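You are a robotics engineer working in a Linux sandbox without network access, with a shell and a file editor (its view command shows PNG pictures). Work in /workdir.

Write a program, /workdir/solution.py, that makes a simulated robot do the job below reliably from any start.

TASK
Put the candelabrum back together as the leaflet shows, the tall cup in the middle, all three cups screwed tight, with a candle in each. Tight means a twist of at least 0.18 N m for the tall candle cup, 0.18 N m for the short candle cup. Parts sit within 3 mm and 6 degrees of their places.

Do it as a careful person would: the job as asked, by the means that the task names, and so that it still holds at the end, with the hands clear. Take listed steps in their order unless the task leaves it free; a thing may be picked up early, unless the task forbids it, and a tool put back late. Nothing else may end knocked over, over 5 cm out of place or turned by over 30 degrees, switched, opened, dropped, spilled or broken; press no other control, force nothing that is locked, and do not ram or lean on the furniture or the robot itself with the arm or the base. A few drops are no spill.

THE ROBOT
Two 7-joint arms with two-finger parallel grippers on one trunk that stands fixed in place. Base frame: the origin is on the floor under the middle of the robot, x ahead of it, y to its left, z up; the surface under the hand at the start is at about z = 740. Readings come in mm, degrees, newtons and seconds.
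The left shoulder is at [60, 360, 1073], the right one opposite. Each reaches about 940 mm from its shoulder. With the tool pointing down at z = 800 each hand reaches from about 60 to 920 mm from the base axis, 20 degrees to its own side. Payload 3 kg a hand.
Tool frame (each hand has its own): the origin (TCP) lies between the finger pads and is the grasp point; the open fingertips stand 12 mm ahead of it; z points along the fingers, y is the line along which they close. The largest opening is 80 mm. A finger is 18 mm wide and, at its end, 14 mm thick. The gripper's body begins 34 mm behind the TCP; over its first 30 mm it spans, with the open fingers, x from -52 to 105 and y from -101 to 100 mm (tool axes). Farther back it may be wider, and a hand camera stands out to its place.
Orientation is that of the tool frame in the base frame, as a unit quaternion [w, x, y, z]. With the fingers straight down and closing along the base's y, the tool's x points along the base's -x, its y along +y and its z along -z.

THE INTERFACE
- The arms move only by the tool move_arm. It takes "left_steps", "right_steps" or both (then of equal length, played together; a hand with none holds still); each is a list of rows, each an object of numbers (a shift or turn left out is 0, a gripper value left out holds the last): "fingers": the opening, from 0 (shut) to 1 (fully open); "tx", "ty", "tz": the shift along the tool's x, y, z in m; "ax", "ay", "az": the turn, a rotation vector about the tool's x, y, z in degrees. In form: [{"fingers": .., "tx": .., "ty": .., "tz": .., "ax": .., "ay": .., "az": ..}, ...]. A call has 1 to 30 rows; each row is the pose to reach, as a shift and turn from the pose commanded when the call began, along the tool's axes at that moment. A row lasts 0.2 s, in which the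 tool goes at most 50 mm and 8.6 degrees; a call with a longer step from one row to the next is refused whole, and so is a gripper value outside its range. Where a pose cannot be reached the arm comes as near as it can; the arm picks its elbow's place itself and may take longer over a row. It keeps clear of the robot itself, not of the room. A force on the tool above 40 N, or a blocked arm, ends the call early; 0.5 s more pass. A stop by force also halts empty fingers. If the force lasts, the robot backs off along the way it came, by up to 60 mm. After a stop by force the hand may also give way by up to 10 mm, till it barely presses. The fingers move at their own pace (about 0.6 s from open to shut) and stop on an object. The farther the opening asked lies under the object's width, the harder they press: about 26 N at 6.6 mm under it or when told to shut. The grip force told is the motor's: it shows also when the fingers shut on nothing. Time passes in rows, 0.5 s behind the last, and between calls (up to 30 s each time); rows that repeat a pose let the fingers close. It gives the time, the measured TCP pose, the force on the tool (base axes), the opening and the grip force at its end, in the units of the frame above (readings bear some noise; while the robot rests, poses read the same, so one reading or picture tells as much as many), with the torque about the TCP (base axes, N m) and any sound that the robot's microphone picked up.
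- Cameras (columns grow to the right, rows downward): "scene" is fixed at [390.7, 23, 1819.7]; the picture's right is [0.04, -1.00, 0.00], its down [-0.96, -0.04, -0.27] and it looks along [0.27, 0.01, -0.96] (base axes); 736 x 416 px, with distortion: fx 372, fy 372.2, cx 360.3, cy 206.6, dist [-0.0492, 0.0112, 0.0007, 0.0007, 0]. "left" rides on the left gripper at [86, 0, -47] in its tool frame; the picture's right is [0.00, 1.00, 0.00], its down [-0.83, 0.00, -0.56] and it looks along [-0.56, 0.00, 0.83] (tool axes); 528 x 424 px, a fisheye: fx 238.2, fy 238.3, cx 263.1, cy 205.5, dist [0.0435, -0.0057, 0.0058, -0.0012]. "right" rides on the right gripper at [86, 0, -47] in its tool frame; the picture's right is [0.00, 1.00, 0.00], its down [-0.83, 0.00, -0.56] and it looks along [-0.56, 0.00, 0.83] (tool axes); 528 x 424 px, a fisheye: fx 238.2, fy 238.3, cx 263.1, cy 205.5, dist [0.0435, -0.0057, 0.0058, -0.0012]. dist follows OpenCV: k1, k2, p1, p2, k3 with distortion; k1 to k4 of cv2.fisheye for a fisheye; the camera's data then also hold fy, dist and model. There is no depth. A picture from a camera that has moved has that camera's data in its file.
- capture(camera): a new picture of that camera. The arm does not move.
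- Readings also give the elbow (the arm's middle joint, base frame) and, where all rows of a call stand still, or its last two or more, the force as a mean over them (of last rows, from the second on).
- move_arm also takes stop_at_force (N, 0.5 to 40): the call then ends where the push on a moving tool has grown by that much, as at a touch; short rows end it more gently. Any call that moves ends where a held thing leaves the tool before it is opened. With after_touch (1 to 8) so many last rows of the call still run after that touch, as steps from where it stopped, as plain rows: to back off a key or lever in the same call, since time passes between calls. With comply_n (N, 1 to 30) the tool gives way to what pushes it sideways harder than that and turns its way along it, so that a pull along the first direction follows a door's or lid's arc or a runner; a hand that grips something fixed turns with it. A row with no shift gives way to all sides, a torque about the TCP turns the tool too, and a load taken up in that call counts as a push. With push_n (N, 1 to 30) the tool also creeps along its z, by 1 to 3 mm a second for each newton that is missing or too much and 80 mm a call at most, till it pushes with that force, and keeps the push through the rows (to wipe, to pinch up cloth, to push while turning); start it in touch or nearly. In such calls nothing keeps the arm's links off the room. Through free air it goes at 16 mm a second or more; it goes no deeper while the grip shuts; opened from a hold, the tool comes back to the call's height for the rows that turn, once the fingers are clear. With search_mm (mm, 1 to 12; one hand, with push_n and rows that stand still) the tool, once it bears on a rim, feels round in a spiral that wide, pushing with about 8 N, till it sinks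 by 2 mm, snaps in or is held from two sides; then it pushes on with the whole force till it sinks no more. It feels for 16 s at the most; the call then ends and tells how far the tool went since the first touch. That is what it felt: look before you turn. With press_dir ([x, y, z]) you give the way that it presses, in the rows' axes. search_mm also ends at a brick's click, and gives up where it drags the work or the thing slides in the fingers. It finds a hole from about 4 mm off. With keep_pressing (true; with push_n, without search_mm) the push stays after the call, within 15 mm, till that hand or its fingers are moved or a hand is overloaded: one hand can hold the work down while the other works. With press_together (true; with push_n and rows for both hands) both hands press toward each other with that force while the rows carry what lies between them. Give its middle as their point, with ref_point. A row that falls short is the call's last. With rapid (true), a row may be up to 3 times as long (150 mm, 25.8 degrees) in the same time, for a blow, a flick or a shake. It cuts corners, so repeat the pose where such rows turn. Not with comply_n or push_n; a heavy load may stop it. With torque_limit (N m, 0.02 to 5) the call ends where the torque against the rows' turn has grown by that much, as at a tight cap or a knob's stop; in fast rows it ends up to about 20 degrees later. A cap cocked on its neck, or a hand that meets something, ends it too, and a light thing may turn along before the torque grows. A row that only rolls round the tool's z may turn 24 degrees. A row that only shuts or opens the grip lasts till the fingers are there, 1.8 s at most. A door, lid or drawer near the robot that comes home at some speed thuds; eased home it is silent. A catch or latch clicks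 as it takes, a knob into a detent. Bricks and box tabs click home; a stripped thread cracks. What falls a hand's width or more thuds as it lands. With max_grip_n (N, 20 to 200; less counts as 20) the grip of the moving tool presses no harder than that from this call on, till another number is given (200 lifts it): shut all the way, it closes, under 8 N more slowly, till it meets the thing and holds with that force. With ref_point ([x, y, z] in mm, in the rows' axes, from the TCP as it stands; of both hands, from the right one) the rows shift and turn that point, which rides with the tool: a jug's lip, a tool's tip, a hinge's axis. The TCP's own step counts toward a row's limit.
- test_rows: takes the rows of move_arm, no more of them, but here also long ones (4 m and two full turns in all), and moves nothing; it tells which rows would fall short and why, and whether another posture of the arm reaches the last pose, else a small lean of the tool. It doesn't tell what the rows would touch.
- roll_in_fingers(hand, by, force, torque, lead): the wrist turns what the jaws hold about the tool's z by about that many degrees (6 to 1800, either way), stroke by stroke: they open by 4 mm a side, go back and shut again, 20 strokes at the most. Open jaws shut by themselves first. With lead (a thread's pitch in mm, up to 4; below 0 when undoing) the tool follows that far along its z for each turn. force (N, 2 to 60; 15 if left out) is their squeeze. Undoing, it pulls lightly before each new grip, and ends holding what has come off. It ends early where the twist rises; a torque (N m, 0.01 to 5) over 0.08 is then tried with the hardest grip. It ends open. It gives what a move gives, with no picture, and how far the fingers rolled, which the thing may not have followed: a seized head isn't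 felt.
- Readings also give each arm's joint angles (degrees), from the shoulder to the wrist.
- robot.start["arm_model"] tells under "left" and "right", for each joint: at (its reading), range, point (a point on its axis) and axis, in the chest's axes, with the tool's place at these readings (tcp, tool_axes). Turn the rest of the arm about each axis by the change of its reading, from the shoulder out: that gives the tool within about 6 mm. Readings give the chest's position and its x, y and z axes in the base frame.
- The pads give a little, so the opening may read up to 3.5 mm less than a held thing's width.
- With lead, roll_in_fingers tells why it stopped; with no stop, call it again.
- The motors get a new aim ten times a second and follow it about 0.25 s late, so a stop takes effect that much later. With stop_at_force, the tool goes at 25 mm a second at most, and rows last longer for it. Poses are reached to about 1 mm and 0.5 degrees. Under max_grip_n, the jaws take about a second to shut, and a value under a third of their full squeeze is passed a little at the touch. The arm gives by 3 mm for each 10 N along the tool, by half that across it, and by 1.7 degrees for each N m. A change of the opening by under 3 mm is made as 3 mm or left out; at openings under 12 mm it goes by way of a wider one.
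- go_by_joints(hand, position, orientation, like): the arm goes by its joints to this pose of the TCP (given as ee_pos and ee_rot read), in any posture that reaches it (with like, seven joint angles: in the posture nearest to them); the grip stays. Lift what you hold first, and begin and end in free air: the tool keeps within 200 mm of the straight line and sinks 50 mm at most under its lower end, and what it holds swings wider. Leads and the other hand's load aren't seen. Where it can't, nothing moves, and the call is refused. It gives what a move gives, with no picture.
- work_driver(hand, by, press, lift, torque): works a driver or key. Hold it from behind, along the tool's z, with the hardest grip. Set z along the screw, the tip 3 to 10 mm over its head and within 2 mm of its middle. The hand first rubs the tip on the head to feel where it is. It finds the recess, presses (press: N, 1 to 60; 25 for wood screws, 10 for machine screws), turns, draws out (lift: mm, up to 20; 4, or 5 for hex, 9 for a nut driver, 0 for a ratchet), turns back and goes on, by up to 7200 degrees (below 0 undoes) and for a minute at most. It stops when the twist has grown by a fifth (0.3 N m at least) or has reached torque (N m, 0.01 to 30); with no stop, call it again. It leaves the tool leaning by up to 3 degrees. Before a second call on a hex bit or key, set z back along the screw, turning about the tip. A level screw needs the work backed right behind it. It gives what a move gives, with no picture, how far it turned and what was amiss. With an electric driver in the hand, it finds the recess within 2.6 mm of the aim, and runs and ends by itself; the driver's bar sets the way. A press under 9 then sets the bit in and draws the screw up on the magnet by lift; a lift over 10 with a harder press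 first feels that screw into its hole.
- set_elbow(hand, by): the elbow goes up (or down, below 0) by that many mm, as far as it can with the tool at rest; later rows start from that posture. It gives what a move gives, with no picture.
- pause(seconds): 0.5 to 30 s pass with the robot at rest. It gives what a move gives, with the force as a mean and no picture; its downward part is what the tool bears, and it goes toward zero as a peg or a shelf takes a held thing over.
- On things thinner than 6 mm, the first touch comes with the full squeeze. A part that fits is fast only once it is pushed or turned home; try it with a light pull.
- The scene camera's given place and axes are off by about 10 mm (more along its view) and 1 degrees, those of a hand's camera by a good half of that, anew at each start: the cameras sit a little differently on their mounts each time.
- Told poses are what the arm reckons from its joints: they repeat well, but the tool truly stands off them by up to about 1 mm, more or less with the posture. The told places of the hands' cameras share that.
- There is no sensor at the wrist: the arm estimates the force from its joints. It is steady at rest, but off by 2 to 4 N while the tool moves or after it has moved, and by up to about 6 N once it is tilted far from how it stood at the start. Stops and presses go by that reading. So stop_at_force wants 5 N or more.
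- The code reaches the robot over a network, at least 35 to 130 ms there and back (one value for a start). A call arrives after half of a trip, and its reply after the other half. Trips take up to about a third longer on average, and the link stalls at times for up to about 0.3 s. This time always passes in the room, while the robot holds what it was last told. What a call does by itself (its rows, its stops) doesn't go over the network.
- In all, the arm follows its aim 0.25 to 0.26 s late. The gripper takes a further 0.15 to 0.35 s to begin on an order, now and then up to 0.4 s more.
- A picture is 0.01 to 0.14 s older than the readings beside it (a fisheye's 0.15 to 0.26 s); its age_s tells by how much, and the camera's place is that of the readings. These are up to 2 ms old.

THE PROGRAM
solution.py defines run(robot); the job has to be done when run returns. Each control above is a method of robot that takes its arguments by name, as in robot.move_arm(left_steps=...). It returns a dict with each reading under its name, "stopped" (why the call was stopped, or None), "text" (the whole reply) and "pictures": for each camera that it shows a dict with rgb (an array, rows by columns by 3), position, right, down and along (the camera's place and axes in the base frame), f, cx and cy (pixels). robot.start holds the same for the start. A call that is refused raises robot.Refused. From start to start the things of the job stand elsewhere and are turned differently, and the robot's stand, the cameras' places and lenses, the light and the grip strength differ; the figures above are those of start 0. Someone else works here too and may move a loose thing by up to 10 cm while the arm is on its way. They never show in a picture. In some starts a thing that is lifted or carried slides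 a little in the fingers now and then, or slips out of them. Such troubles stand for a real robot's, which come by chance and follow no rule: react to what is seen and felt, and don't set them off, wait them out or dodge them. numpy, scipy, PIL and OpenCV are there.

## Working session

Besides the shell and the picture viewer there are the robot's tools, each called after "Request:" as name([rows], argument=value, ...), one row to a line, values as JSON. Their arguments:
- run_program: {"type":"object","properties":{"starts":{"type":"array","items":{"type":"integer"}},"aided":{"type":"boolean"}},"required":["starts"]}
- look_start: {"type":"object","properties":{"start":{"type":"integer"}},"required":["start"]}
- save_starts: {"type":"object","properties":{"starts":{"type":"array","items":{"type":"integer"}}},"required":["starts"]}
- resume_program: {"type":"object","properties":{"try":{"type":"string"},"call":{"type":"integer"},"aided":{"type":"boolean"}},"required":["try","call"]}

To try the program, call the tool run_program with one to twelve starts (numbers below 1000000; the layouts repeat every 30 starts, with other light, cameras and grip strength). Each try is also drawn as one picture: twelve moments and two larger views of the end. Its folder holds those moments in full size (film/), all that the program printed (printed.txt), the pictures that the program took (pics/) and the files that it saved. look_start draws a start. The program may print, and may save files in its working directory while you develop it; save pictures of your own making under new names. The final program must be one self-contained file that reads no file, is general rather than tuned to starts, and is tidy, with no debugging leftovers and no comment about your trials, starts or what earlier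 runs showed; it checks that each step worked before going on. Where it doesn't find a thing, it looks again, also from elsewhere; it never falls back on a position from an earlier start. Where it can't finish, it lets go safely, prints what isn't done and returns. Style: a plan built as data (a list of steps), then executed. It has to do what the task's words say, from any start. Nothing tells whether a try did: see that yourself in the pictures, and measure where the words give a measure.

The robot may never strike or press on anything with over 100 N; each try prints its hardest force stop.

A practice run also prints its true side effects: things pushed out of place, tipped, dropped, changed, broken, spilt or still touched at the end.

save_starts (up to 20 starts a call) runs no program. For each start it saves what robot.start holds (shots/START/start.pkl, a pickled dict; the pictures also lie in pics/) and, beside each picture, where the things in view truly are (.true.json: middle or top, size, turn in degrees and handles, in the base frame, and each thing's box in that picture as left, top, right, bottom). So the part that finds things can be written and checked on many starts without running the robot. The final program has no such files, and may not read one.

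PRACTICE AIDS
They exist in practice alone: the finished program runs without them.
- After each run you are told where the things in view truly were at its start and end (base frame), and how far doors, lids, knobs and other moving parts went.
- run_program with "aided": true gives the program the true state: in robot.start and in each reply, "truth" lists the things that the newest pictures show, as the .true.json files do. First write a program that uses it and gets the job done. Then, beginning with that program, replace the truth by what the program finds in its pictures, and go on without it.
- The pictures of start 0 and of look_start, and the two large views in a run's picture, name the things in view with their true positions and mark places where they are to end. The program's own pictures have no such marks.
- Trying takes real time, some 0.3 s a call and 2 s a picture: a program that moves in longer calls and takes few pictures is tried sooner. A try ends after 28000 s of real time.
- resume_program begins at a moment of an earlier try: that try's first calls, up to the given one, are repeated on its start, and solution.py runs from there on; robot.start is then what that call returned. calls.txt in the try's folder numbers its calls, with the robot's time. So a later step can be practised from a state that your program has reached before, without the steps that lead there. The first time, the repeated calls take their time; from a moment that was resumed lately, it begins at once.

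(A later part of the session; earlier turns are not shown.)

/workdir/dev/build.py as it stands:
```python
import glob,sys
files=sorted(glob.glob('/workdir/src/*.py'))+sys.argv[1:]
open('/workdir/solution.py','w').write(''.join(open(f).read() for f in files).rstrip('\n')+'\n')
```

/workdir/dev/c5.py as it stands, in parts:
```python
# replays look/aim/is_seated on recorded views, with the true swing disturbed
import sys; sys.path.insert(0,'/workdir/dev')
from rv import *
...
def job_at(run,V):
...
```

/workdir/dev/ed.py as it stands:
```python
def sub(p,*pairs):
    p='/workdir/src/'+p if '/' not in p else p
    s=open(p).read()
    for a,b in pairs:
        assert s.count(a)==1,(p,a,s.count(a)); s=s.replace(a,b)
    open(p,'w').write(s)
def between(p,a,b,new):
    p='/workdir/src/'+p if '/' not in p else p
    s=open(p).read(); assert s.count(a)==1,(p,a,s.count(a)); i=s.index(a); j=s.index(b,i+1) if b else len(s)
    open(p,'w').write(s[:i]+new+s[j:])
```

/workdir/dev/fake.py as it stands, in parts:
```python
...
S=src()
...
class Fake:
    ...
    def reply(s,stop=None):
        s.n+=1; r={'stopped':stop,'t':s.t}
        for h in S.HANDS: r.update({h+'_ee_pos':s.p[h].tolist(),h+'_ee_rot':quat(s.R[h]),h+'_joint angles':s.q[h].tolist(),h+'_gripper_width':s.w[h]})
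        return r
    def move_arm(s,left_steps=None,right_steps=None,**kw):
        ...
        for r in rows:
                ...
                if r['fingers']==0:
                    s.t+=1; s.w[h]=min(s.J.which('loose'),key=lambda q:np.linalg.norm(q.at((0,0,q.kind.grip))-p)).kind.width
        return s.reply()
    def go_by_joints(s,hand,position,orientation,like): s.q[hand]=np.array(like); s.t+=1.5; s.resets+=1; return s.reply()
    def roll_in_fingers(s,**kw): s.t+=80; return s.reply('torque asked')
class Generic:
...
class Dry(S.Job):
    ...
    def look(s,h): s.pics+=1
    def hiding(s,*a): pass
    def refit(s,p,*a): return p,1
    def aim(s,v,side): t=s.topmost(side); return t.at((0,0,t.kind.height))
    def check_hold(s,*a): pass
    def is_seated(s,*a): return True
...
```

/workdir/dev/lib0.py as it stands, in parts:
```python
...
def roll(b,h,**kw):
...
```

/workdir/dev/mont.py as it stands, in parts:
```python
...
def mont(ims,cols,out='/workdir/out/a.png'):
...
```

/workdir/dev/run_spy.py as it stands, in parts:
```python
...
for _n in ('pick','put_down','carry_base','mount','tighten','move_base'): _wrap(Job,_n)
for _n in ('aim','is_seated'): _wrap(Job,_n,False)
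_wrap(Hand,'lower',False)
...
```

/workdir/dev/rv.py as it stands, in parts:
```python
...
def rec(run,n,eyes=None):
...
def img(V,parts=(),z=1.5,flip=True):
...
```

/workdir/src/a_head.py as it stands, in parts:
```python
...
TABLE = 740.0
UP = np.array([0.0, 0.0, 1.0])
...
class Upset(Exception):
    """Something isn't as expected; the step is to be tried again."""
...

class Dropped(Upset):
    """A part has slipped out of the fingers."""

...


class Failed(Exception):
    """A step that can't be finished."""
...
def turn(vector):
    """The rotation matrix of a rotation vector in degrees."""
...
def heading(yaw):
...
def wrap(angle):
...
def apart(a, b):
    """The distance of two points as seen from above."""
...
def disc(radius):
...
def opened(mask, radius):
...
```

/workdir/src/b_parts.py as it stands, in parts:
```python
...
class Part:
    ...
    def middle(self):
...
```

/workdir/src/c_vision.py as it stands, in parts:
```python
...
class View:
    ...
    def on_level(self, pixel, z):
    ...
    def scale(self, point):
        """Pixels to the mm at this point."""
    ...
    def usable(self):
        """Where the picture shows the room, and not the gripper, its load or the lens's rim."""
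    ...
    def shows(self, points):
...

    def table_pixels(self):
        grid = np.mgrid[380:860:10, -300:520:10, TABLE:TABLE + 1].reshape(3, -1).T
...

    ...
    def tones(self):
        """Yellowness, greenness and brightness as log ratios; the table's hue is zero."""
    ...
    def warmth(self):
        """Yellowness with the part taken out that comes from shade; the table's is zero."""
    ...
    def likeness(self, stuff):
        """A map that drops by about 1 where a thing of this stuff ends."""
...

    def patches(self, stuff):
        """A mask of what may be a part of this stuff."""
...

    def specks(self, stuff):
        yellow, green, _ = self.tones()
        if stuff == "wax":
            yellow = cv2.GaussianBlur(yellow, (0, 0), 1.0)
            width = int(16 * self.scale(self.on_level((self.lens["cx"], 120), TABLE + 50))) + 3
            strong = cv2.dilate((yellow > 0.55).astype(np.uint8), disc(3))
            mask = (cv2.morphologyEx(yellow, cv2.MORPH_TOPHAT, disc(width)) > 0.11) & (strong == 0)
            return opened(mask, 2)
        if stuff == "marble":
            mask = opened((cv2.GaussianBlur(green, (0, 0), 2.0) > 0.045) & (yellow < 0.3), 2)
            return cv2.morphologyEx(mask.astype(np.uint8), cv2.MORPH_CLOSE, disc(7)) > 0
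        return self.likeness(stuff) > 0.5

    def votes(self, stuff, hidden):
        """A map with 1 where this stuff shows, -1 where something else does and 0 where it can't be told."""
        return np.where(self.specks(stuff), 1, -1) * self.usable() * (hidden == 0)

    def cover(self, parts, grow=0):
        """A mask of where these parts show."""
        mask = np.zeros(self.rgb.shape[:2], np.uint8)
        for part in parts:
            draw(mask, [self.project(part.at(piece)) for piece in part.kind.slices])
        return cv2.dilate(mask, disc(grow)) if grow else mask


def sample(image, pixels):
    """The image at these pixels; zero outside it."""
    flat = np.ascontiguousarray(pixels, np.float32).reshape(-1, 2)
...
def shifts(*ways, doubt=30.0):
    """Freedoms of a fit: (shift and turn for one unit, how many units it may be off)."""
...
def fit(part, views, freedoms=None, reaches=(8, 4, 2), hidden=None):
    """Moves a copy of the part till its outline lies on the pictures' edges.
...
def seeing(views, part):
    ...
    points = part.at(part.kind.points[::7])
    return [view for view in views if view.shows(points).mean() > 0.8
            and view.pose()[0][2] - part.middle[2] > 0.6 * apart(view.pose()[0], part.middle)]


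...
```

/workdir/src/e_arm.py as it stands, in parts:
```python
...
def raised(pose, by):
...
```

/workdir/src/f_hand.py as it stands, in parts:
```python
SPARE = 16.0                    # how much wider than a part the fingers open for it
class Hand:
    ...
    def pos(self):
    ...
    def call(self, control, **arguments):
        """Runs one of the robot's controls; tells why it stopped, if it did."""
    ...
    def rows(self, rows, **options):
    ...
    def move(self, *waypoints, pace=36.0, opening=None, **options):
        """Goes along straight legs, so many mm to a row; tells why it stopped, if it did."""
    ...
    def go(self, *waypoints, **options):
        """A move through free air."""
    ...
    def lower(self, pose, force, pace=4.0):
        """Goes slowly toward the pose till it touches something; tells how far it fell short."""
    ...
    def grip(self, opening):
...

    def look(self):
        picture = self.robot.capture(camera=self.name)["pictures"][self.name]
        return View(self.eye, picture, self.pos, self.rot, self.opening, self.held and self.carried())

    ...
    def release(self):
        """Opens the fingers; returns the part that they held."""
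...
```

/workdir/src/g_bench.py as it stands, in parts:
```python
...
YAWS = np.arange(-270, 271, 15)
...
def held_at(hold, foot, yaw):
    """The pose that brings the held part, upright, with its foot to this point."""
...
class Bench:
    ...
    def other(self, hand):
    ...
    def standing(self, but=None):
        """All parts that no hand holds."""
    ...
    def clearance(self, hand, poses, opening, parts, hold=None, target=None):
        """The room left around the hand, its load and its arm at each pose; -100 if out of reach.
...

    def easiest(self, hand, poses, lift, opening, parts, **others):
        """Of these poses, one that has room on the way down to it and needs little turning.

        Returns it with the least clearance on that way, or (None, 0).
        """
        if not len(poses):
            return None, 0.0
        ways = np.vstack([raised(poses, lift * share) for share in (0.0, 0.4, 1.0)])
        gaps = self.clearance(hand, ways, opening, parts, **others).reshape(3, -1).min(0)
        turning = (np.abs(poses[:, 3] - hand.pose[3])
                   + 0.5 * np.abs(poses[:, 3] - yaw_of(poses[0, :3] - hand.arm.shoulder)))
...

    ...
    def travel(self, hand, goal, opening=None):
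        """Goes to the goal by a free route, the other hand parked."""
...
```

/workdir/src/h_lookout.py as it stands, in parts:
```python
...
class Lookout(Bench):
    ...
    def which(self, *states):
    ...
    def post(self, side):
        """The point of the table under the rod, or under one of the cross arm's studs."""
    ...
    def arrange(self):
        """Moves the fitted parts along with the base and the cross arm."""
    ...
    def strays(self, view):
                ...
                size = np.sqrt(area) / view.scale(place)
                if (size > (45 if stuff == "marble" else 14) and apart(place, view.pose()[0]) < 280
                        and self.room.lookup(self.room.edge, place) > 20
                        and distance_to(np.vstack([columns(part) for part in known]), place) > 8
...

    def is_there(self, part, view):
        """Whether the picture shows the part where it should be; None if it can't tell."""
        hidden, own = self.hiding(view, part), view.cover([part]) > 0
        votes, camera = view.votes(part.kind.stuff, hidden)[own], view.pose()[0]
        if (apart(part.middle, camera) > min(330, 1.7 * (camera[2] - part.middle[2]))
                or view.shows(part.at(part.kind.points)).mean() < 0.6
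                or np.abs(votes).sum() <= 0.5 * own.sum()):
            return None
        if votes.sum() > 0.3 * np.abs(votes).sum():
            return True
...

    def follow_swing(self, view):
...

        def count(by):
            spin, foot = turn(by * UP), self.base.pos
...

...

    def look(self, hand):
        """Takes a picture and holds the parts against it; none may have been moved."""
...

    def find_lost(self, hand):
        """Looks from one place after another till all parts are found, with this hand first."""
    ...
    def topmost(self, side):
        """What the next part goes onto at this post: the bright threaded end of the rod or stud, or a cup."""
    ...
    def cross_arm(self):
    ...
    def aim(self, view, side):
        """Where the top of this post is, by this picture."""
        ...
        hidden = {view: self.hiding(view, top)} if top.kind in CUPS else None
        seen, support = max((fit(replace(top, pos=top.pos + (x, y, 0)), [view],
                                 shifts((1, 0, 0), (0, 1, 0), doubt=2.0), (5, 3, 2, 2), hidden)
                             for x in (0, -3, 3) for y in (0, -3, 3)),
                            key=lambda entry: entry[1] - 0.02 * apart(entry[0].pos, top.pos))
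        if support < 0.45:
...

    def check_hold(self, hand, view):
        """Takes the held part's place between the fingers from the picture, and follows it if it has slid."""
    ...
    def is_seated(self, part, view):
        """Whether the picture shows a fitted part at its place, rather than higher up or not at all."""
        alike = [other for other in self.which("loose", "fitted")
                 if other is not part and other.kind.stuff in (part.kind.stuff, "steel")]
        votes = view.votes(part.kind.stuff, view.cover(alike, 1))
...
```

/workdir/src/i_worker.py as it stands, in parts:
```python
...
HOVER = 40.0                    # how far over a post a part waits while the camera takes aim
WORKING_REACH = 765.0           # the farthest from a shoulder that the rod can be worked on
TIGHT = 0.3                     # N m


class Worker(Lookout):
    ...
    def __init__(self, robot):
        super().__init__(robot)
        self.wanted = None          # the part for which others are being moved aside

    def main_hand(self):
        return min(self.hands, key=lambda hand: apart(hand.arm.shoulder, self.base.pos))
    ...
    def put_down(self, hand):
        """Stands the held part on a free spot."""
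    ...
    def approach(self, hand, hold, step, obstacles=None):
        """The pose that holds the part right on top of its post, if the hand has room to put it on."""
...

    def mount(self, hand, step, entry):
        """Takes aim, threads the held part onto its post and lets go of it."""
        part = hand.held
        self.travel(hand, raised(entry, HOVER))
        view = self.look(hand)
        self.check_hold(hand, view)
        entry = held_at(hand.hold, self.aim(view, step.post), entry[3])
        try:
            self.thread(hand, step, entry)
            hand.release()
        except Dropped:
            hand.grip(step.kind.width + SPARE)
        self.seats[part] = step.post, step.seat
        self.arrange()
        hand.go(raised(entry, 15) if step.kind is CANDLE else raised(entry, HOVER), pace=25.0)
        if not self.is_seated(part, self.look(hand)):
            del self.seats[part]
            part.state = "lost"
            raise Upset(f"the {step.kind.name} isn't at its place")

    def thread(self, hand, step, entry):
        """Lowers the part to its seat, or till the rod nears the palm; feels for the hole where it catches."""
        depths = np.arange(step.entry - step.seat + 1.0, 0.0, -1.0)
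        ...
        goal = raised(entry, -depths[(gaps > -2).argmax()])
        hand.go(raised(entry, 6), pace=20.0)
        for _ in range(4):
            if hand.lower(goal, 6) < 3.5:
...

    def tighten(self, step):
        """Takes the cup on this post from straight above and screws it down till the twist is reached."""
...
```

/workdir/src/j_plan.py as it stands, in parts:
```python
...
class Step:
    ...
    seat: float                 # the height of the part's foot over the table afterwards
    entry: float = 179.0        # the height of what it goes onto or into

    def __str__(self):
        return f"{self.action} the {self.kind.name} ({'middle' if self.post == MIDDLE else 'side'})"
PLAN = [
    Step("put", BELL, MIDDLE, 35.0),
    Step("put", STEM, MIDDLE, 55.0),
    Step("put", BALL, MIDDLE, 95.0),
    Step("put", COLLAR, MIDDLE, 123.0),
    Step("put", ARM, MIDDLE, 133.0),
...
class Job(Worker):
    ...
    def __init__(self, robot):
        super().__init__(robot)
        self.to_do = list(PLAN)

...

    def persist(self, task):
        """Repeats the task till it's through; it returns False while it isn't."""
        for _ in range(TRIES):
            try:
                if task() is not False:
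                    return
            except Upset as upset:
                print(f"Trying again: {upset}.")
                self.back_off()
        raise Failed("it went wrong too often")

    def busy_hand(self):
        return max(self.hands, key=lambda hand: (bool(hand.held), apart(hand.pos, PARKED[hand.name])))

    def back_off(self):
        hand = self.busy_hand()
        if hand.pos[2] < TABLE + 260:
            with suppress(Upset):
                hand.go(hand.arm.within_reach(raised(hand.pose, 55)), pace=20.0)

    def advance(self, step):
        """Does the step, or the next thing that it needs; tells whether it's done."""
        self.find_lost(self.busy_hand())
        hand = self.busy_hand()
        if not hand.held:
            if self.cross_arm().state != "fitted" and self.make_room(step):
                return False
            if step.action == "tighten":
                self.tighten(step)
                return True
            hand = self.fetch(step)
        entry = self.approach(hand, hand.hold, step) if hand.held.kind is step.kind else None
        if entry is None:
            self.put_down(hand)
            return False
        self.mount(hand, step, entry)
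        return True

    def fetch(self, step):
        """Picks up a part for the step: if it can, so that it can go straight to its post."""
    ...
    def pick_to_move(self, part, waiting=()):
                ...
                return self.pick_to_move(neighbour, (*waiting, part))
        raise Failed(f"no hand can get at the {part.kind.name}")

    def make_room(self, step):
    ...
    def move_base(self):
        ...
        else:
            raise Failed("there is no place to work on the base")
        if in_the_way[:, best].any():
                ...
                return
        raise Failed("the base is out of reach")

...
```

```bash
cd /workdir && export OMP_NUM_THREADS=1 && cat > /tmp/e.py <<'E'
import sys; sys.path.insert(0,'/workdir/dev')
from ed import *
between('c_vision.py','    def patches(self, stuff):','    def votes(self','''    def specks(self, stuff):
        """A mask of the pixels that look like this stuff."""
        if (stuff, "specks") not in self.maps:
            yellow, green, _ = self.tones()
            if stuff == "wax":
                mask = (self.warmth() > 0.1) & (yellow < 0.55)
            elif stuff == "marble":
                mask = opened((cv2.GaussianBlur(green, (0, 0), 2.0) > 0.045) & (yellow < 0.3), 2)
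                mask = cv2.morphologyEx(mask.astype(np.uint8), cv2.MORPH_CLOSE, disc(7)) > 0
            else:
                mask = self.likeness(stuff) > 0.5
            self.maps[stuff, "specks"] = mask
        return self.maps[stuff, "specks"]

    def patches(self, stuff):
        """A mask of what may be a part of this stuff. Wax is told from paper by being narrow."""
        if (stuff, "patches") not in self.maps:
            mask = self.specks(stuff)
            if stuff == "wax":
                yellow = cv2.GaussianBlur(self.tones()[0], (0, 0), 1.0)
                width = min(32, int(16 * self.scale(self.on_level((self.lens["cx"], 120), TABLE + 50))) + 3)
                strong = cv2.dilate((yellow > 0.55).astype(np.uint8), disc(3))
                mask = opened((cv2.morphologyEx(yellow, cv2.MORPH_TOPHAT, disc(width)) > 0.11) & (strong == 0), 2)
            self.maps[stuff, "patches"] = ndimage.binary_fill_holes(mask).astype(np.uint8)
        return self.maps[stuff, "patches"] * self.usable()

''')
between('h_lookout.py','        def count(by):','    def look(self, hand):','''        def agreement(by):
            spin, foot = turn(by * UP), self.base.pos
            return votes[view.cover([replace(part, pos=foot + spin @ (part.pos - foot), rot=spin @ part.rot)
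                                     for part in riders]) > 0].sum()

        rough = max(range(-90, 91, 3), key=lambda by: agreement(by) - 3 * abs(by))
        by = max(rough + np.arange(-2, 2.1, 0.5), key=agreement)
        if abs(by) <= 2 or agreement(by) <= max(0, agreement(0) + 150):
            return 0.0
        self.swing += by
        self.arrange()
        return by

''')
sub('h_lookout.py',('''        seen, support = max((fit(replace(top, pos=top.pos + (x, y, 0)), [view],
                                 shifts((1, 0, 0), (0, 1, 0), doubt=2.0), (5, 3, 2, 2), hidden)
                             for x in (0, -3, 3) for y in (0, -3, 3)),
''','''        seen, support = max((fit(replace(top, pos=top.at((x, y, 0))), [view],
                                 shifts((1, 0, 0), (0, 1, 0), doubt=2.0), (5, 3, 2, 2), hidden)
                             for x in (0, -3, 3) for y in (0, -3, 3, -6, 6)),
'''),('''                 if other is not part and other.kind.stuff in (part.kind.stuff, "steel")]''',
'''                 if other is not part and (other.kind.stuff in (part.kind.stuff, "steel") or other.kind in CUPS)]'''))
sub('f_hand.py',('''    def look(self):
''','''    def roll(self, by):
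        """Turns the tool clockwise about its axis; tells the twist against that, in N m."""
        self.rows([{"az": by}])
        return self.reading[self.name + "_ft_torque"][2]

    def look(self):
'''))
sub('g_bench.py',('''    def easiest(self, hand, poses, lift, opening, parts, **others):
        """Of these poses, one that has room on the way down to it and needs little turning.

        Returns it with the least clearance on that way, or (None, 0).
''','''    def easiest(self, hand, poses, lift, opening, parts, sweep=(), **others):
        """Of these poses, one that has room on the way down to it and needs little turning.

        It also has room to turn by the angles of the sweep. Returns it with the least clearance, or (None, 0).
'''),('''        ways = np.vstack([raised(poses, lift * share) for share in (0.0, 0.4, 1.0)])
        gaps = self.clearance(hand, ways, opening, parts, **others).reshape(3, -1).min(0)
''','''        ways = [raised(poses, lift * share) for share in (0.0, 0.4, 1.0)] + [poses + (0, 0, 0, by, 0) for by in sweep]
        gaps = self.clearance(hand, np.vstack(ways), opening, parts, **others).reshape(len(ways), -1).min(0)
'''))
sub('i_worker.py',('''TIGHT = 0.3                     # N m
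''','''TIGHT = 0.18                    # N m
LEAD = 1.25                     # of the threads
'''),('''        self.wanted = None          # the part for which others are being moved aside
''','''        self.wanted = None          # the part for which others are being moved aside
        self.rolled = {}            # how far each cup has been turned
'''))
between('i_worker.py','    def mount(self, hand, step, entry):','    def thread(self','''    def mount(self, hand, step, entry):
        """Takes aim, threads the held part onto its post and lets go of it; returns the part."""
        part, hover = hand.held, raised(entry, HOVER)
        asides = [24 * heading(entry[3] + by) for by in (90, -90)] if step.kind is ARM else [14 * heading(entry[3])]
        poses = np.array([hover + np.r_[aside, 0, 0] for aside in asides])
        gaps = self.clearance(hand, poses, hand.opening, self.standing(), hand.hold)
        self.travel(hand, poses[gaps.argmax()] if gaps.max() > 2 else hover)
        view = self.look(hand)
        self.check_hold(hand, view)
        entry = held_at(hand.hold, self.aim(view, step.post), entry[3])
        hand.go(raised(entry, 25), raised(entry, 6), pace=20.0)
        try:
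            self.thread(hand, step, entry)
            hand.release()
        except Dropped:
            hand.grip(step.kind.width + SPARE)
        self.seats[part], self.rolled[part] = (step.post, step.seat), 0.0
        self.arrange()
        hand.move(raised(entry, HOVER), pace=25.0)
        return part

''')
sub('i_worker.py',('''        hand.go(raised(entry, 6), pace=20.0)
        for _ in range(4):''','''        for _ in range(4):'''))
between('i_worker.py','    def tighten(self, step):',None,'''    def over(self, spot, parts, yaws=YAWS, **others):
        """A hand and a pose with the fingers straight down at this spot; the nearer hand comes first."""
        for hand in sorted(self.hands, key=lambda each: apart(each.pos, spot)):
            pose, _ = self.easiest(hand, np.array([(*spot, yaw, 0.0) for yaw in yaws]), HOVER,
                                   TALL_CUP.width + SPARE, parts, **others)
            if pose is not None:
                return hand, pose
        raise Stuck("no hand has room over the candelabrum")

    def tighten(self, step):
        """Takes the cup on this post from straight above and screws it down till it's tight; returns it."""
        cup, opening = self.topmost(step.post), step.kind.width + SPARE
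        rim = self.post(step.post) + (step.seat + cup.kind.height) * UP
        hand, deep = self.over(rim - 9 * UP, self.standing(cup), sweep=(-23, -46))
        self.travel(hand, raised(deep, 10 + HOVER), opening)
        deep[:2] = self.aim(self.look(hand), step.post)[:2]
        hand.go(raised(deep, 30), pace=20.0)
        for _ in range(6):
            # The strokes swing the palm all round, so the fingers take only the rim for them.
            high = raised(deep, 6.5 + cup.pos[2] - TABLE - step.seat)
            if hand.lower(high, 10, pace=12.0) > 3:
                raise Upset(f"the fingers met something beside the {step.kind.name}")
            seated = self.run_down(hand, cup, step)
            deep[:2] = high[:2] = hand.pos[:2]
            hand.go(high, opening=opening)
            if seated:
                hand.go(deep, pace=8.0)
                twist = self.twist(hand, opening)
                hand.go(deep)
                if twist > TIGHT:
                    hand.move(raised(deep, 10 + HOVER), pace=25.0)
                    return cup
        raise Upset(f"the {step.kind.name} doesn't come tight")

    def run_down(self, hand, cup, step):
        """Spins the cup for two turns at most; tells whether it should be down on its seat."""
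        stop = hand.call("roll_in_fingers", hand=hand.name, by=720, force=25, torque=0.25, lead=LEAD)
        if stop and "twist" not in stop:
            raise Upset(f"the {step.kind.name} can't be turned: {stop}")
        self.rolled[cup] += hand.reading["fingers rolled"]
        to_go = max(0.0, 4.0 - LEAD * self.rolled[cup] / 360)
        self.seats[cup] = step.post, step.seat + to_go
        self.arrange()
        return bool(stop) or not to_go

    def twist(self, hand, opening):
        """Turns the cup on in small steps with the hardest grip; tells the twist that it takes then."""
        idle = np.mean([hand.roll(1.0) for _ in range(6)])
        hand.grip(0)
        felt = [hand.roll(4.0) - idle for _ in range(5)]
        while len(felt) < 10 and np.mean(felt[-4:]) < TIGHT + 0.06:
            felt.append(hand.roll(4.0) - idle)
        hand.grip(opening)
        return np.mean(felt[-4:])

    def confirm(self, step):
        """Looks whether the step's part sits at its place; if it doesn't seem to, also from elsewhere."""
        part, yaws = step.part, YAWS
        spot = self.post(step.post) + (50 + max(step.entry, step.seat + step.kind.height)) * UP
        hand = min(self.hands, key=lambda each: apart(each.pos, spot))
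        for again in (False, True):
            if again or np.linalg.norm(hand.pos - spot) > 45:
                hand, pose = self.over(spot + 30 * again * UP, self.standing(), yaws)
                self.travel(hand, pose)
            if self.is_seated(part, self.look(hand)):
                return
            yaws = YAWS[np.abs(wrap(YAWS - hand.pose[3])) > 40]
        del self.seats[part]
        part.state, step.part = "lost", None
        raise Upset(f"the {step.kind.name} isn't at its place")


''')
sub('a_head.py',('''class Dropped(Upset):''','''class Stuck(Upset):
    """There seems to be no way to go on, with the things as they are thought to lie."""


class Dropped(Upset):'''))
sub('j_plan.py',('''    entry: float = 179.0        # the height of what it goes onto or into
''','''    entry: float = 179.0        # the height of what it goes onto or into
    part: Part = None           # the one that it has been done with
'''),('self.to_do = list(PLAN)','self.to_do = [replace(step) for step in PLAN]'))
between('j_plan.py','    def persist(self, task):','    def busy_hand','''    def persist(self, task):
        """Repeats the task till it's through; it returns False while it isn't."""
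        stuck = 0
        for _ in range(TRIES):
            try:
                if task() is not False:
                    return
            except Upset as upset:
                stuck += isinstance(upset, Stuck)
                if stuck > 1:
                    raise Failed(upset) from upset
                print(f"Trying again: {upset}.")
                self.back_off()
                for part in self.which("loose") if isinstance(upset, Stuck) else ():
                    part.state = "lost"
        raise Failed("it went wrong too often")

''')
between('j_plan.py','    def advance(self, step):','    def fetch(self','''    def advance(self, step):
        """Does the step, or the next thing that it needs; tells whether it's done."""
        self.find_lost(self.busy_hand())
        step.part = step.part or (self.tighten(step) if step.action == "tighten" else self.bring(step))
        if step.part:
            self.confirm(step)
        return step.part is not None

    def bring(self, step):
        """Puts a part onto its post and returns it; or else moves something so that it can, and returns None."""
        hand = self.busy_hand()
        if not hand.held:
            if self.cross_arm().state != "fitted" and self.make_room(step):
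                return None
            hand = self.fetch(step)
        entry = self.approach(hand, hand.hold, step) if hand.held.kind is step.kind else None
        return self.put_down(hand) if entry is None else self.mount(hand, step, entry)

''')
sub('j_plan.py',('raise Failed(f"no hand can get at','raise Stuck(f"no hand can get at'),('raise Failed("there is no place','raise Stuck("there is no place'),('raise Failed("the base is out','raise Stuck("the base is out'))
sub('/workdir/dev/fake.py',("def roll_in_fingers(s,**kw): s.t+=80; return s.reply('torque asked')","def roll_in_fingers(s,**kw): s.t+=50; return {**s.reply(),'fingers rolled':720}"),
 ("s.n+=1; r={'stopped':stop,'t':s.t}","s.n+=1; r={'stopped':stop,'t':s.t}\n        for h in S.HANDS: r[h+'_ft_torque']=[0,0,0.3*(s.w[h]<35)]"),
 ("s.w[h]=min(s.J.which('loose'),key","s.w[h]=min(s.J.which('loose','fitted'),key"))
sub('/workdir/dev/run_spy.py',("for _n in ('aim','is_seated')","for _n in ('aim','is_seated','twist','run_down','follow_swing')"))
E
python /tmp/e.py && (python dev/c5.py 013_start0 013_start9 > /tmp/a.txt & python dev/c5.py 013_start2 013_start5 > /tmp/b.txt; wait; cat /tmp/a.txt /tmp/b.txt | grep -v 'aim0\|seated.*True, False')
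```

```text
t0 108 0.2s  [the cross arm has turned] swing err -12->0.0 d=221
t0 110 0.3s  swing err 0->0.0 d=221
t0 115 0.2s  swing err 0->0.0 d=96
t0 126 0.2s  swing err -4->-0.5 d=214
t0 129 0.2s  [the cross arm has turned] swing err 25->-0.5 d=215
t0 131 0.2s  swing err -4->-4.0 d=214
t0 145 0.1s  swing err 0->0.0 d=299
t0 147 0.2s  [the drip pan isn't where it was] swing err 5->5.0 d=299
t0 154 0.2s  [the cross arm has turned] swing err 25->-0.5 d=188
t0 160 0.2s  swing err 0->0.0 d=101
t0 162 0.2s  swing err 5->5.0 d=101
t0 182 0.2s  swing err 5->-0.5 d=148
t0 184 0.3s  swing err 25->25.0 d=149
t0 189 0.3s  [the cross arm has turned] swing err 25->0.5 d=165 aim1 [491.06  77.12 900.  ]
t0 196 0.2s  swing err -4->-4.0 d=226
t0 198 0.3s  swing err -12->-12.0 d=226
t0 203 0.3s  [the cross arm has turned] swing err -12->-1.5 d=179 aim-1 [563.61 231.71 900.  ]
t0 211 0.2s  swing err -4->1.0 d=206
t0 213 0.2s  swing err -12->-12.0 d=204
t0 218 0.2s  [the cross arm has turned] swing err -12->-1.5 d=167
t0 221 0.2s  swing err -4->-1.5 d=165
t0 224 0.2s  [the cross arm has turned] swing err 25->-1.0 d=159 aim-1 [563.48 232.89 900.  ]
t9 39 0.2s  [the drip pan isn't where it was]
t2 57 0.2s  seated fluted stem [True, True]
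t2 104 0.2s  swing err 25->25.0 d=273
t2 106 0.2s  swing err -4->-4.0 d=273
t2 119 0.2s  [the cross arm has turned] swing err 25->-0.5 d=182
t2 121 0.3s  swing err -4->-4.0 d=182
t2 133 0.2s  [the cross arm has turned] swing err -12->-1.5 d=232
t2 135 0.3s  swing err 0->0.0 d=233
t2 141 0.2s  swing err -4->-4.0 d=185
t2 147 0.1s  swing err 5->5.0 d=266
t2 149 0.2s  swing err 25->25.0 d=267
t2 161 0.2s  swing err -4->0.5 d=87
t2 170 0.2s  swing err 0->0.0 d=87
t2 181 0.2s  swing err -4->-4.0 d=290
t2 183 0.2s  swing err -12->-12.0 d=296
t2 188 0.2s  [the cross arm has turned] swing err -12->-1.0 d=66
t2 197 0.2s  swing err 5->0.5 d=66
t2 200 0.3s  swing err 0->0.0 d=66 aim1 [724.07 159.56 900.  ]
t5 32 0.2s  [the bell foot isn't where it was]
t5 114 0.1s  swing err 25->25.0 d=280
t5 116 0.2s  swing err -4->-4.0 d=283
t5 129 0.2s  [the cross arm has turned] swing err 25->0.0 d=130
t5 131 0.2s  swing err -4->-4.0 d=132
t5 143 0.2s  [the cross arm has turned] swing err -12->1.0 d=230
t5 145 0.2s  swing err 0->0.0 d=233
t5 150 0.2s  swing err 0->0.0 d=251
t5 158 0.1s  swing err -12->-12.0 d=269
t5 160 0.2s  swing err 0->0.0 d=270
t5 167 0.2s  swing err 5->5.0 d=246
t5 176 0.1s  swing err -4->-4.0 d=289
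t5 178 0.2s  swing err -12->-12.0 d=288
t5 199 0.1s  swing err 25->25.0 d=264
t5 201 0.2s  swing err -4->-4.0 d=263
t5 207 0.3s  swing err 5->0.5 d=165 aim1 [541.79 196.63 900.  ]
```

```bash
cd /workdir && export OMP_NUM_THREADS=1 && cat > dev/c6.py <<'E'
import sys; sys.path.insert(0,'/workdir/dev')
from c5 import *
ims=[]
for run,n in [('013_start0',147),('013_start9',39),('013_start0',184),('013_start0',162)]:
    V=rec(run,n); J,h=job_at(run,V)
    bad=[p for p in J.which('loose') if J.is_there(p,V) is False]; print(n,[(p.kind.name,p.middle) for p in bad],[(t['name'],t['centre']) for t in V.truth if t['name']=='drip pan'])
    a=img(V,bad,1.3)
    sp=cv2.resize(V.specks('brass')[::-1,::-1].astype(np.uint8),a.shape[1::-1])>0
    b=a.copy(); b[sp]=(0.5*b[sp]+[127,0,127]).astype(np.uint8)
    ims+= [a,b] if bad else [a]
mont(ims,3)
E
python dev/c6.py
```

```text
147 [] [('drip pan', [528.0, 154.0, 908.0]), ('drip pan', [807.0, 51.0, 745.0]), ('drip pan', [558.0, -25.0, 745.0])]
39 [('drip pan', array([431.24,  81.27, 744.4 ]))] [('drip pan', [677.0, 133.0, 745.0]), ('drip pan', [433.0, 80.0, 745.0]), ('drip pan', [577.0, -152.0, 745.0])]
184 [] [('drip pan', [528.0, 154.0, 908.0]), ('drip pan', [807.0, 51.0, 745.0]), ('drip pan', [558.0, -25.0, 745.0])]
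162 [] [('drip pan', [528.0, 154.0, 908.0]), ('drip pan', [807.0, 51.0, 745.0]), ('drip pan', [558.0, -25.0, 745.0])]
```

View /workdir/out/a.png

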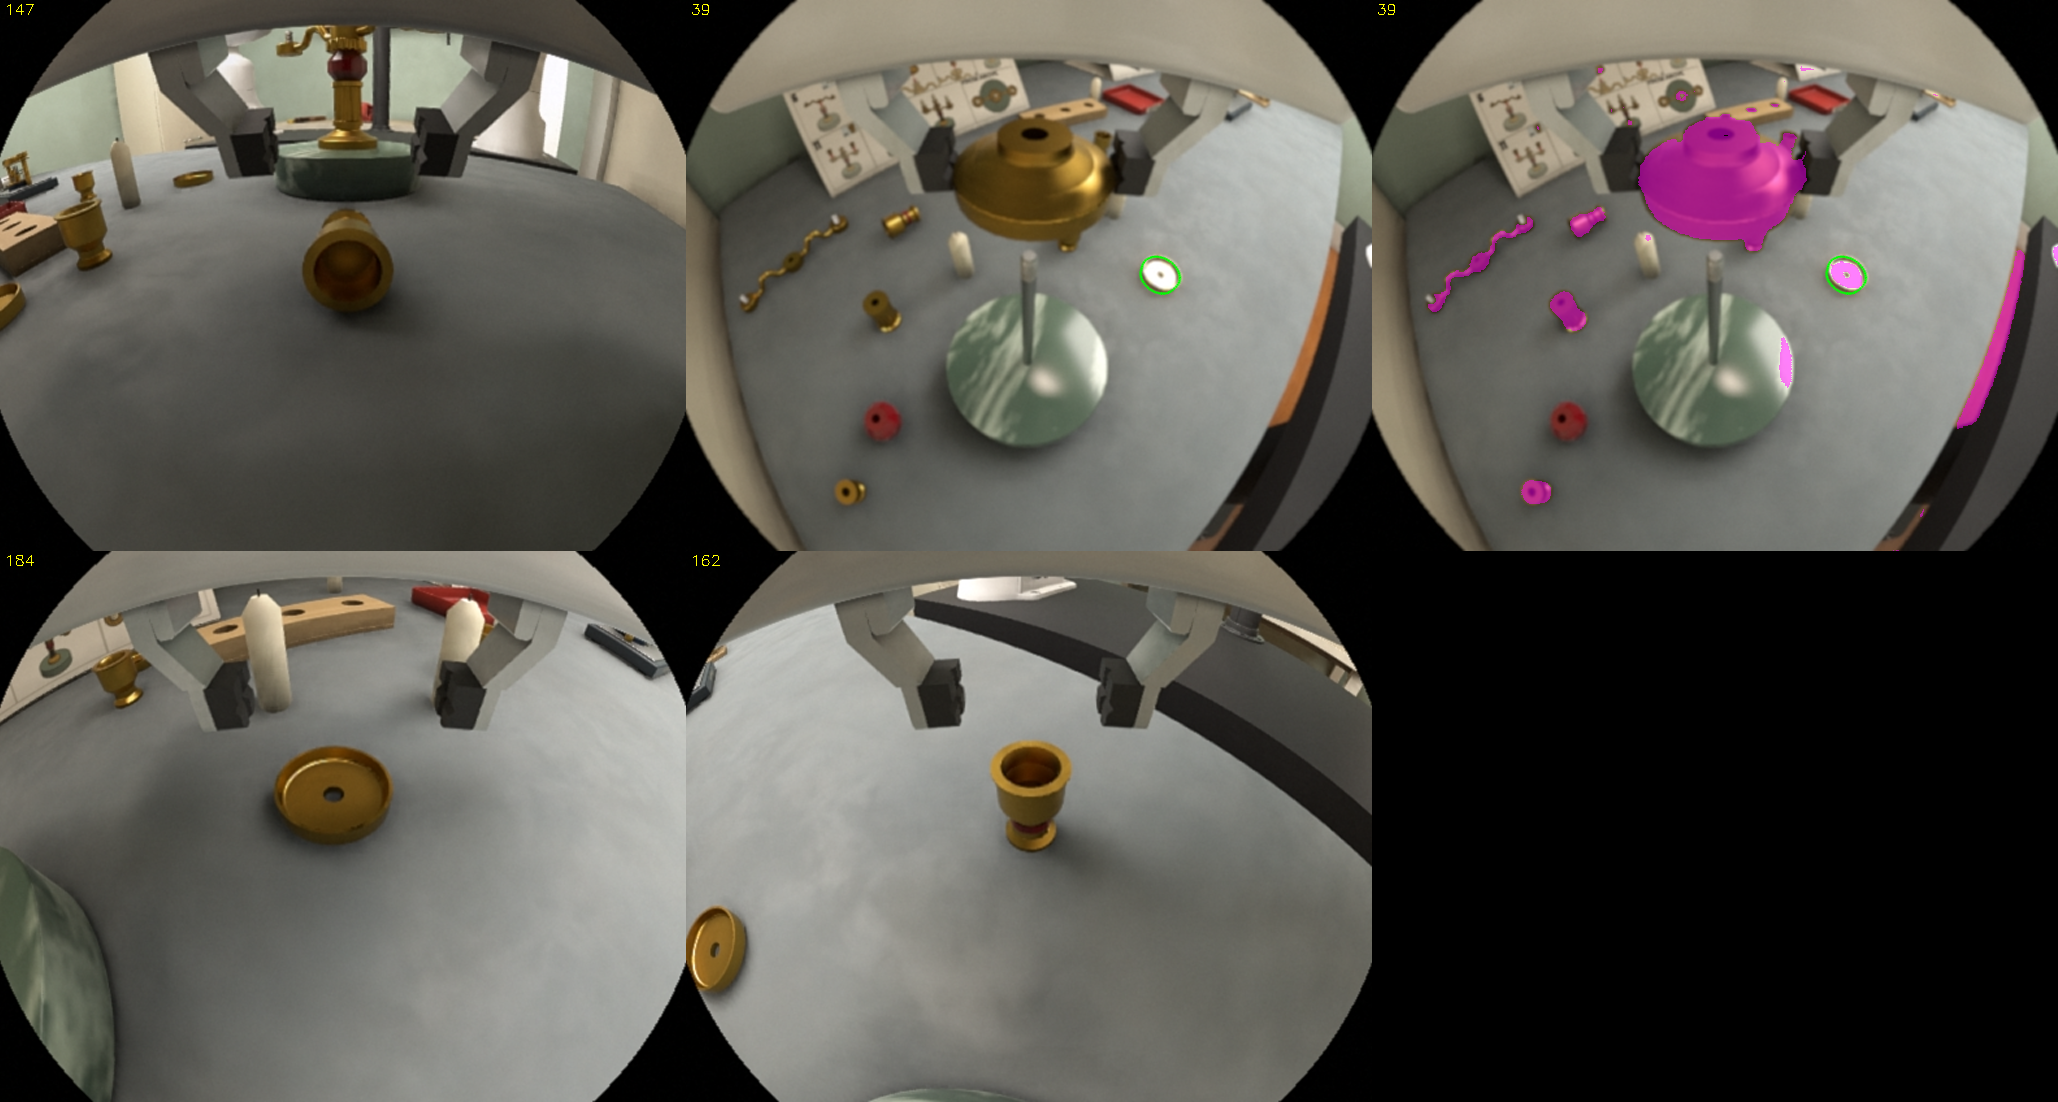

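```bash
cd /workdir && export OMP_NUM_THREADS=1 && cat > /tmp/e.py <<'E'
import sys; sys.path.insert(0,'/workdir/dev')
from ed import *
sub('h_lookout.py',('''        if votes.sum() > 0.3 * np.abs(votes).sum():''','''        if votes.sum() > (0.3 if part is self.base else -0.1) * np.abs(votes).sum():'''),
('''                if (size > (45 if stuff == "marble" else 14) and apart(place, view.pose()[0]) < 280
''','''                if (size > (45 if stuff == "marble" else 14) and view.overlooks(place)
'''),('''        votes, camera = view.votes(part.kind.stuff, hidden)[own], view.pose()[0]
        if (apart(part.middle, camera) > min(330, 1.7 * (camera[2] - part.middle[2]))
                or view.shows(part.at(part.kind.points)).mean() < 0.6
''','''        votes = view.votes(part.kind.stuff, hidden)[own]
        if (not view.overlooks(part.middle) or view.shows(part.at(part.kind.points)).mean() < 0.6
'''))
sub('c_vision.py',('''    def table_pixels(self):''','''    def overlooks(self, point, within=310.0):
        """Whether the camera looks down on this point steeply enough to judge what is there."""
        origin = self.pose()[0]
        return apart(origin, point) < min(within, 1.7 * (origin[2] - point[2]))

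    def table_pixels(self):'''),('''    return [view for view in views if view.shows(points).mean() > 0.8
            and view.pose()[0][2] - part.middle[2] > 0.6 * apart(view.pose()[0], part.middle)]''',
'''    return [view for view in views if view.shows(points).mean() > 0.8 and view.overlooks(part.middle, np.inf)]'''))
E
python /tmp/e.py && for s in 0 2 5 9; do cp runs/013_start$s/room.pkl out/room$s.pkl; done; ls out/*.pkl; (python dev/fake.py 0 1 2 5 > /tmp/a.txt 2>&1 & python dev/fake.py 9 12 16 25 > /tmp/b.txt 2>&1; wait; cat /tmp/a.txt /tmp/b.txt)
```

```text
out/cal010.pkl
out/pres_013_start0.pkl
out/pres_013_start2.pkl
out/room0.pkl
out/room1.pkl
out/room11.pkl
out/room12.pkl
out/room15.pkl
out/room16.pkl
out/room2.pkl
out/room20.pkl
out/room25.pkl
out/room26.pkl
out/room29.pkl
out/room3.pkl
out/room5.pkl
out/room7.pkl
out/room9.pkl
out/sight_013_start0.pkl
out/sight_013_start2.pkl
out/sight_013_start5.pkl
out/sight_013_start9.pkl
0 ok t=773 calls=275 pics=69 resets=9 cpu=21 worst=(13, 4, [806.0, 51.0, 755.0, 15.0, 12.0]) swing=-114
     L:bell L:flut L:ruby L:bead L:cros L:spoo/12 L:drip L:tall/24 v L:tall R:drip L:drip/12 L:shor L:shor L:cand L:cand R:cand/24
1 ok t=744 calls=263 pics=69 resets=5 cpu=21 worst=(12, 1, [668.0, 264.0, 754.0, -0.0, 0.0]) swing=-99
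     L:bell L:flut L:ruby L:bead L:cros L:spoo L:drip L:tall/24 v L:tall L:drip L:drip L:shor L:shor L:cand/12 L:cand R:cand/24
2 ok t=761 calls=265 pics=72 resets=2 cpu=34 worst=(14, 2, [689.0, 376.0, 754.0, 30.0, -0.0]) swing=-14
     L:bell L:flut L:ruby L:bead/-24 L:cros L:spoo L:drip L:tall/24 v L:tall L:drip L:cand v L:drip/-12 L:shor L:shor L:cand L:cand R:cand/24
Trying again: no hand can get at the drip pan.
Traceback (most recent call last):
  File "/workdir/dev/fake.py", line 79, in <module>
    for st in map(int,sys.argv[1:]): dry(st,seed)
                                     ~~~^^^^^^^^^
  File "/workdir/dev/fake.py", line 73, in dry
    try: J.work(); res='ok'
         ~~~~~~^^
  File "/workdir/src/j_plan.py", line 49, in work
    self.persist(lambda: self.advance(self.to_do[0]))
    ~~~~~~~~~~~~^^^^^^^^^^^^^^^^^^^^^^^^^^^^^^^^^^^^^
  File "/workdir/src/j_plan.py", line 57, in persist
    if task() is not False:
       ~~~~^^
  File "/workdir/src/j_plan.py", line 49, in <lambda>
    self.persist(lambda: self.advance(self.to_do[0]))
                         ~~~~~~~~~~~~^^^^^^^^^^^^^^^
  File "/workdir/src/j_plan.py", line 80, in advance
    self.find_lost(self.busy_hand())
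    ~~~~~~~~~~~~~~^^^^^^^^^^^^^^^^^^
  File "/workdir/src/h_lookout.py", line 203, in find_lost
    views.append(looker.look())
                 ~~~~~~~~~~~^^
  File "/workdir/src/f_hand.py", line 89, in look
    picture = self.robot.capture(camera=self.name)["pictures"][self.name]
              ^^^^^^^^^^^^^^^^^^
AttributeError: 'Fake' object has no attribute 'capture'
9 ok t=746 calls=259 pics=69 resets=4 cpu=23 worst=(-1, 1, [467.0, 474.0, 756.0, 75.0, 12.0]) swing=-117
     L:bell L:flut/12 L:ruby/12 L:bead L:cros L:spoo/12 L:drip L:tall/24 v L:tall L:drip L:drip L:shor L:shor L:cand/12 L:cand R:cand/24
12 ok t=759 calls=264 pics=69 resets=6 cpu=23 worst=(19, 8, [426.0, 318.0, 959.0, -15.0, 0.0]) swing=-82
     L:bell L:flut L:ruby L:bead L:cros L:spoo L:drip R:tall/-48 v L:tall L:drip L:drip L:shor/12 L:shor L:cand L:cand L:cand
16 ok t=727 calls=256 pics=69 resets=3 cpu=25 worst=(13, 2, [566.0, 322.0, 777.0, 15.0, -65.0]) swing=-151
     L:bell L:flut L:ruby L:bead/12 L:cros L:spoo L:drip L:tall/20 v L:tall L:drip L:drip L:shor L:shor L:cand L:cand/12 L:cand
25 ok t=750 calls=263 pics=71 resets=2 cpu=21 worst=(37, 8, [664.0, 264.0, 935.0, 45.0, -61.0]) swing=-109
     L:marb/12 ->[-60.   0.] L:bell L:flut/24 L:ruby L:bead L:cros L:spoo L:drip L:tall/24 v L:tall L:drip L:drip L:shor R:shor L:cand L:cand L:cand/12
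```

```bash
cd /workdir && export OMP_NUM_THREADS=1 && python - <<'E'
import sys; sys.path.insert(0,'/workdir/dev')
from ed import *
sub('/workdir/dev/fake.py',("    def hiding(s,*a): pass\n","    def hiding(s,*a): pass\n    def find_lost(s,h):\n        for p in s.which('lost'): p.state='loose'\n"))
E
python dev/build.py dev/spy.py dev/run_spy.py && python -c "import ast;ast.parse(open('solution.py').read())"
```

```text
(no output)
```

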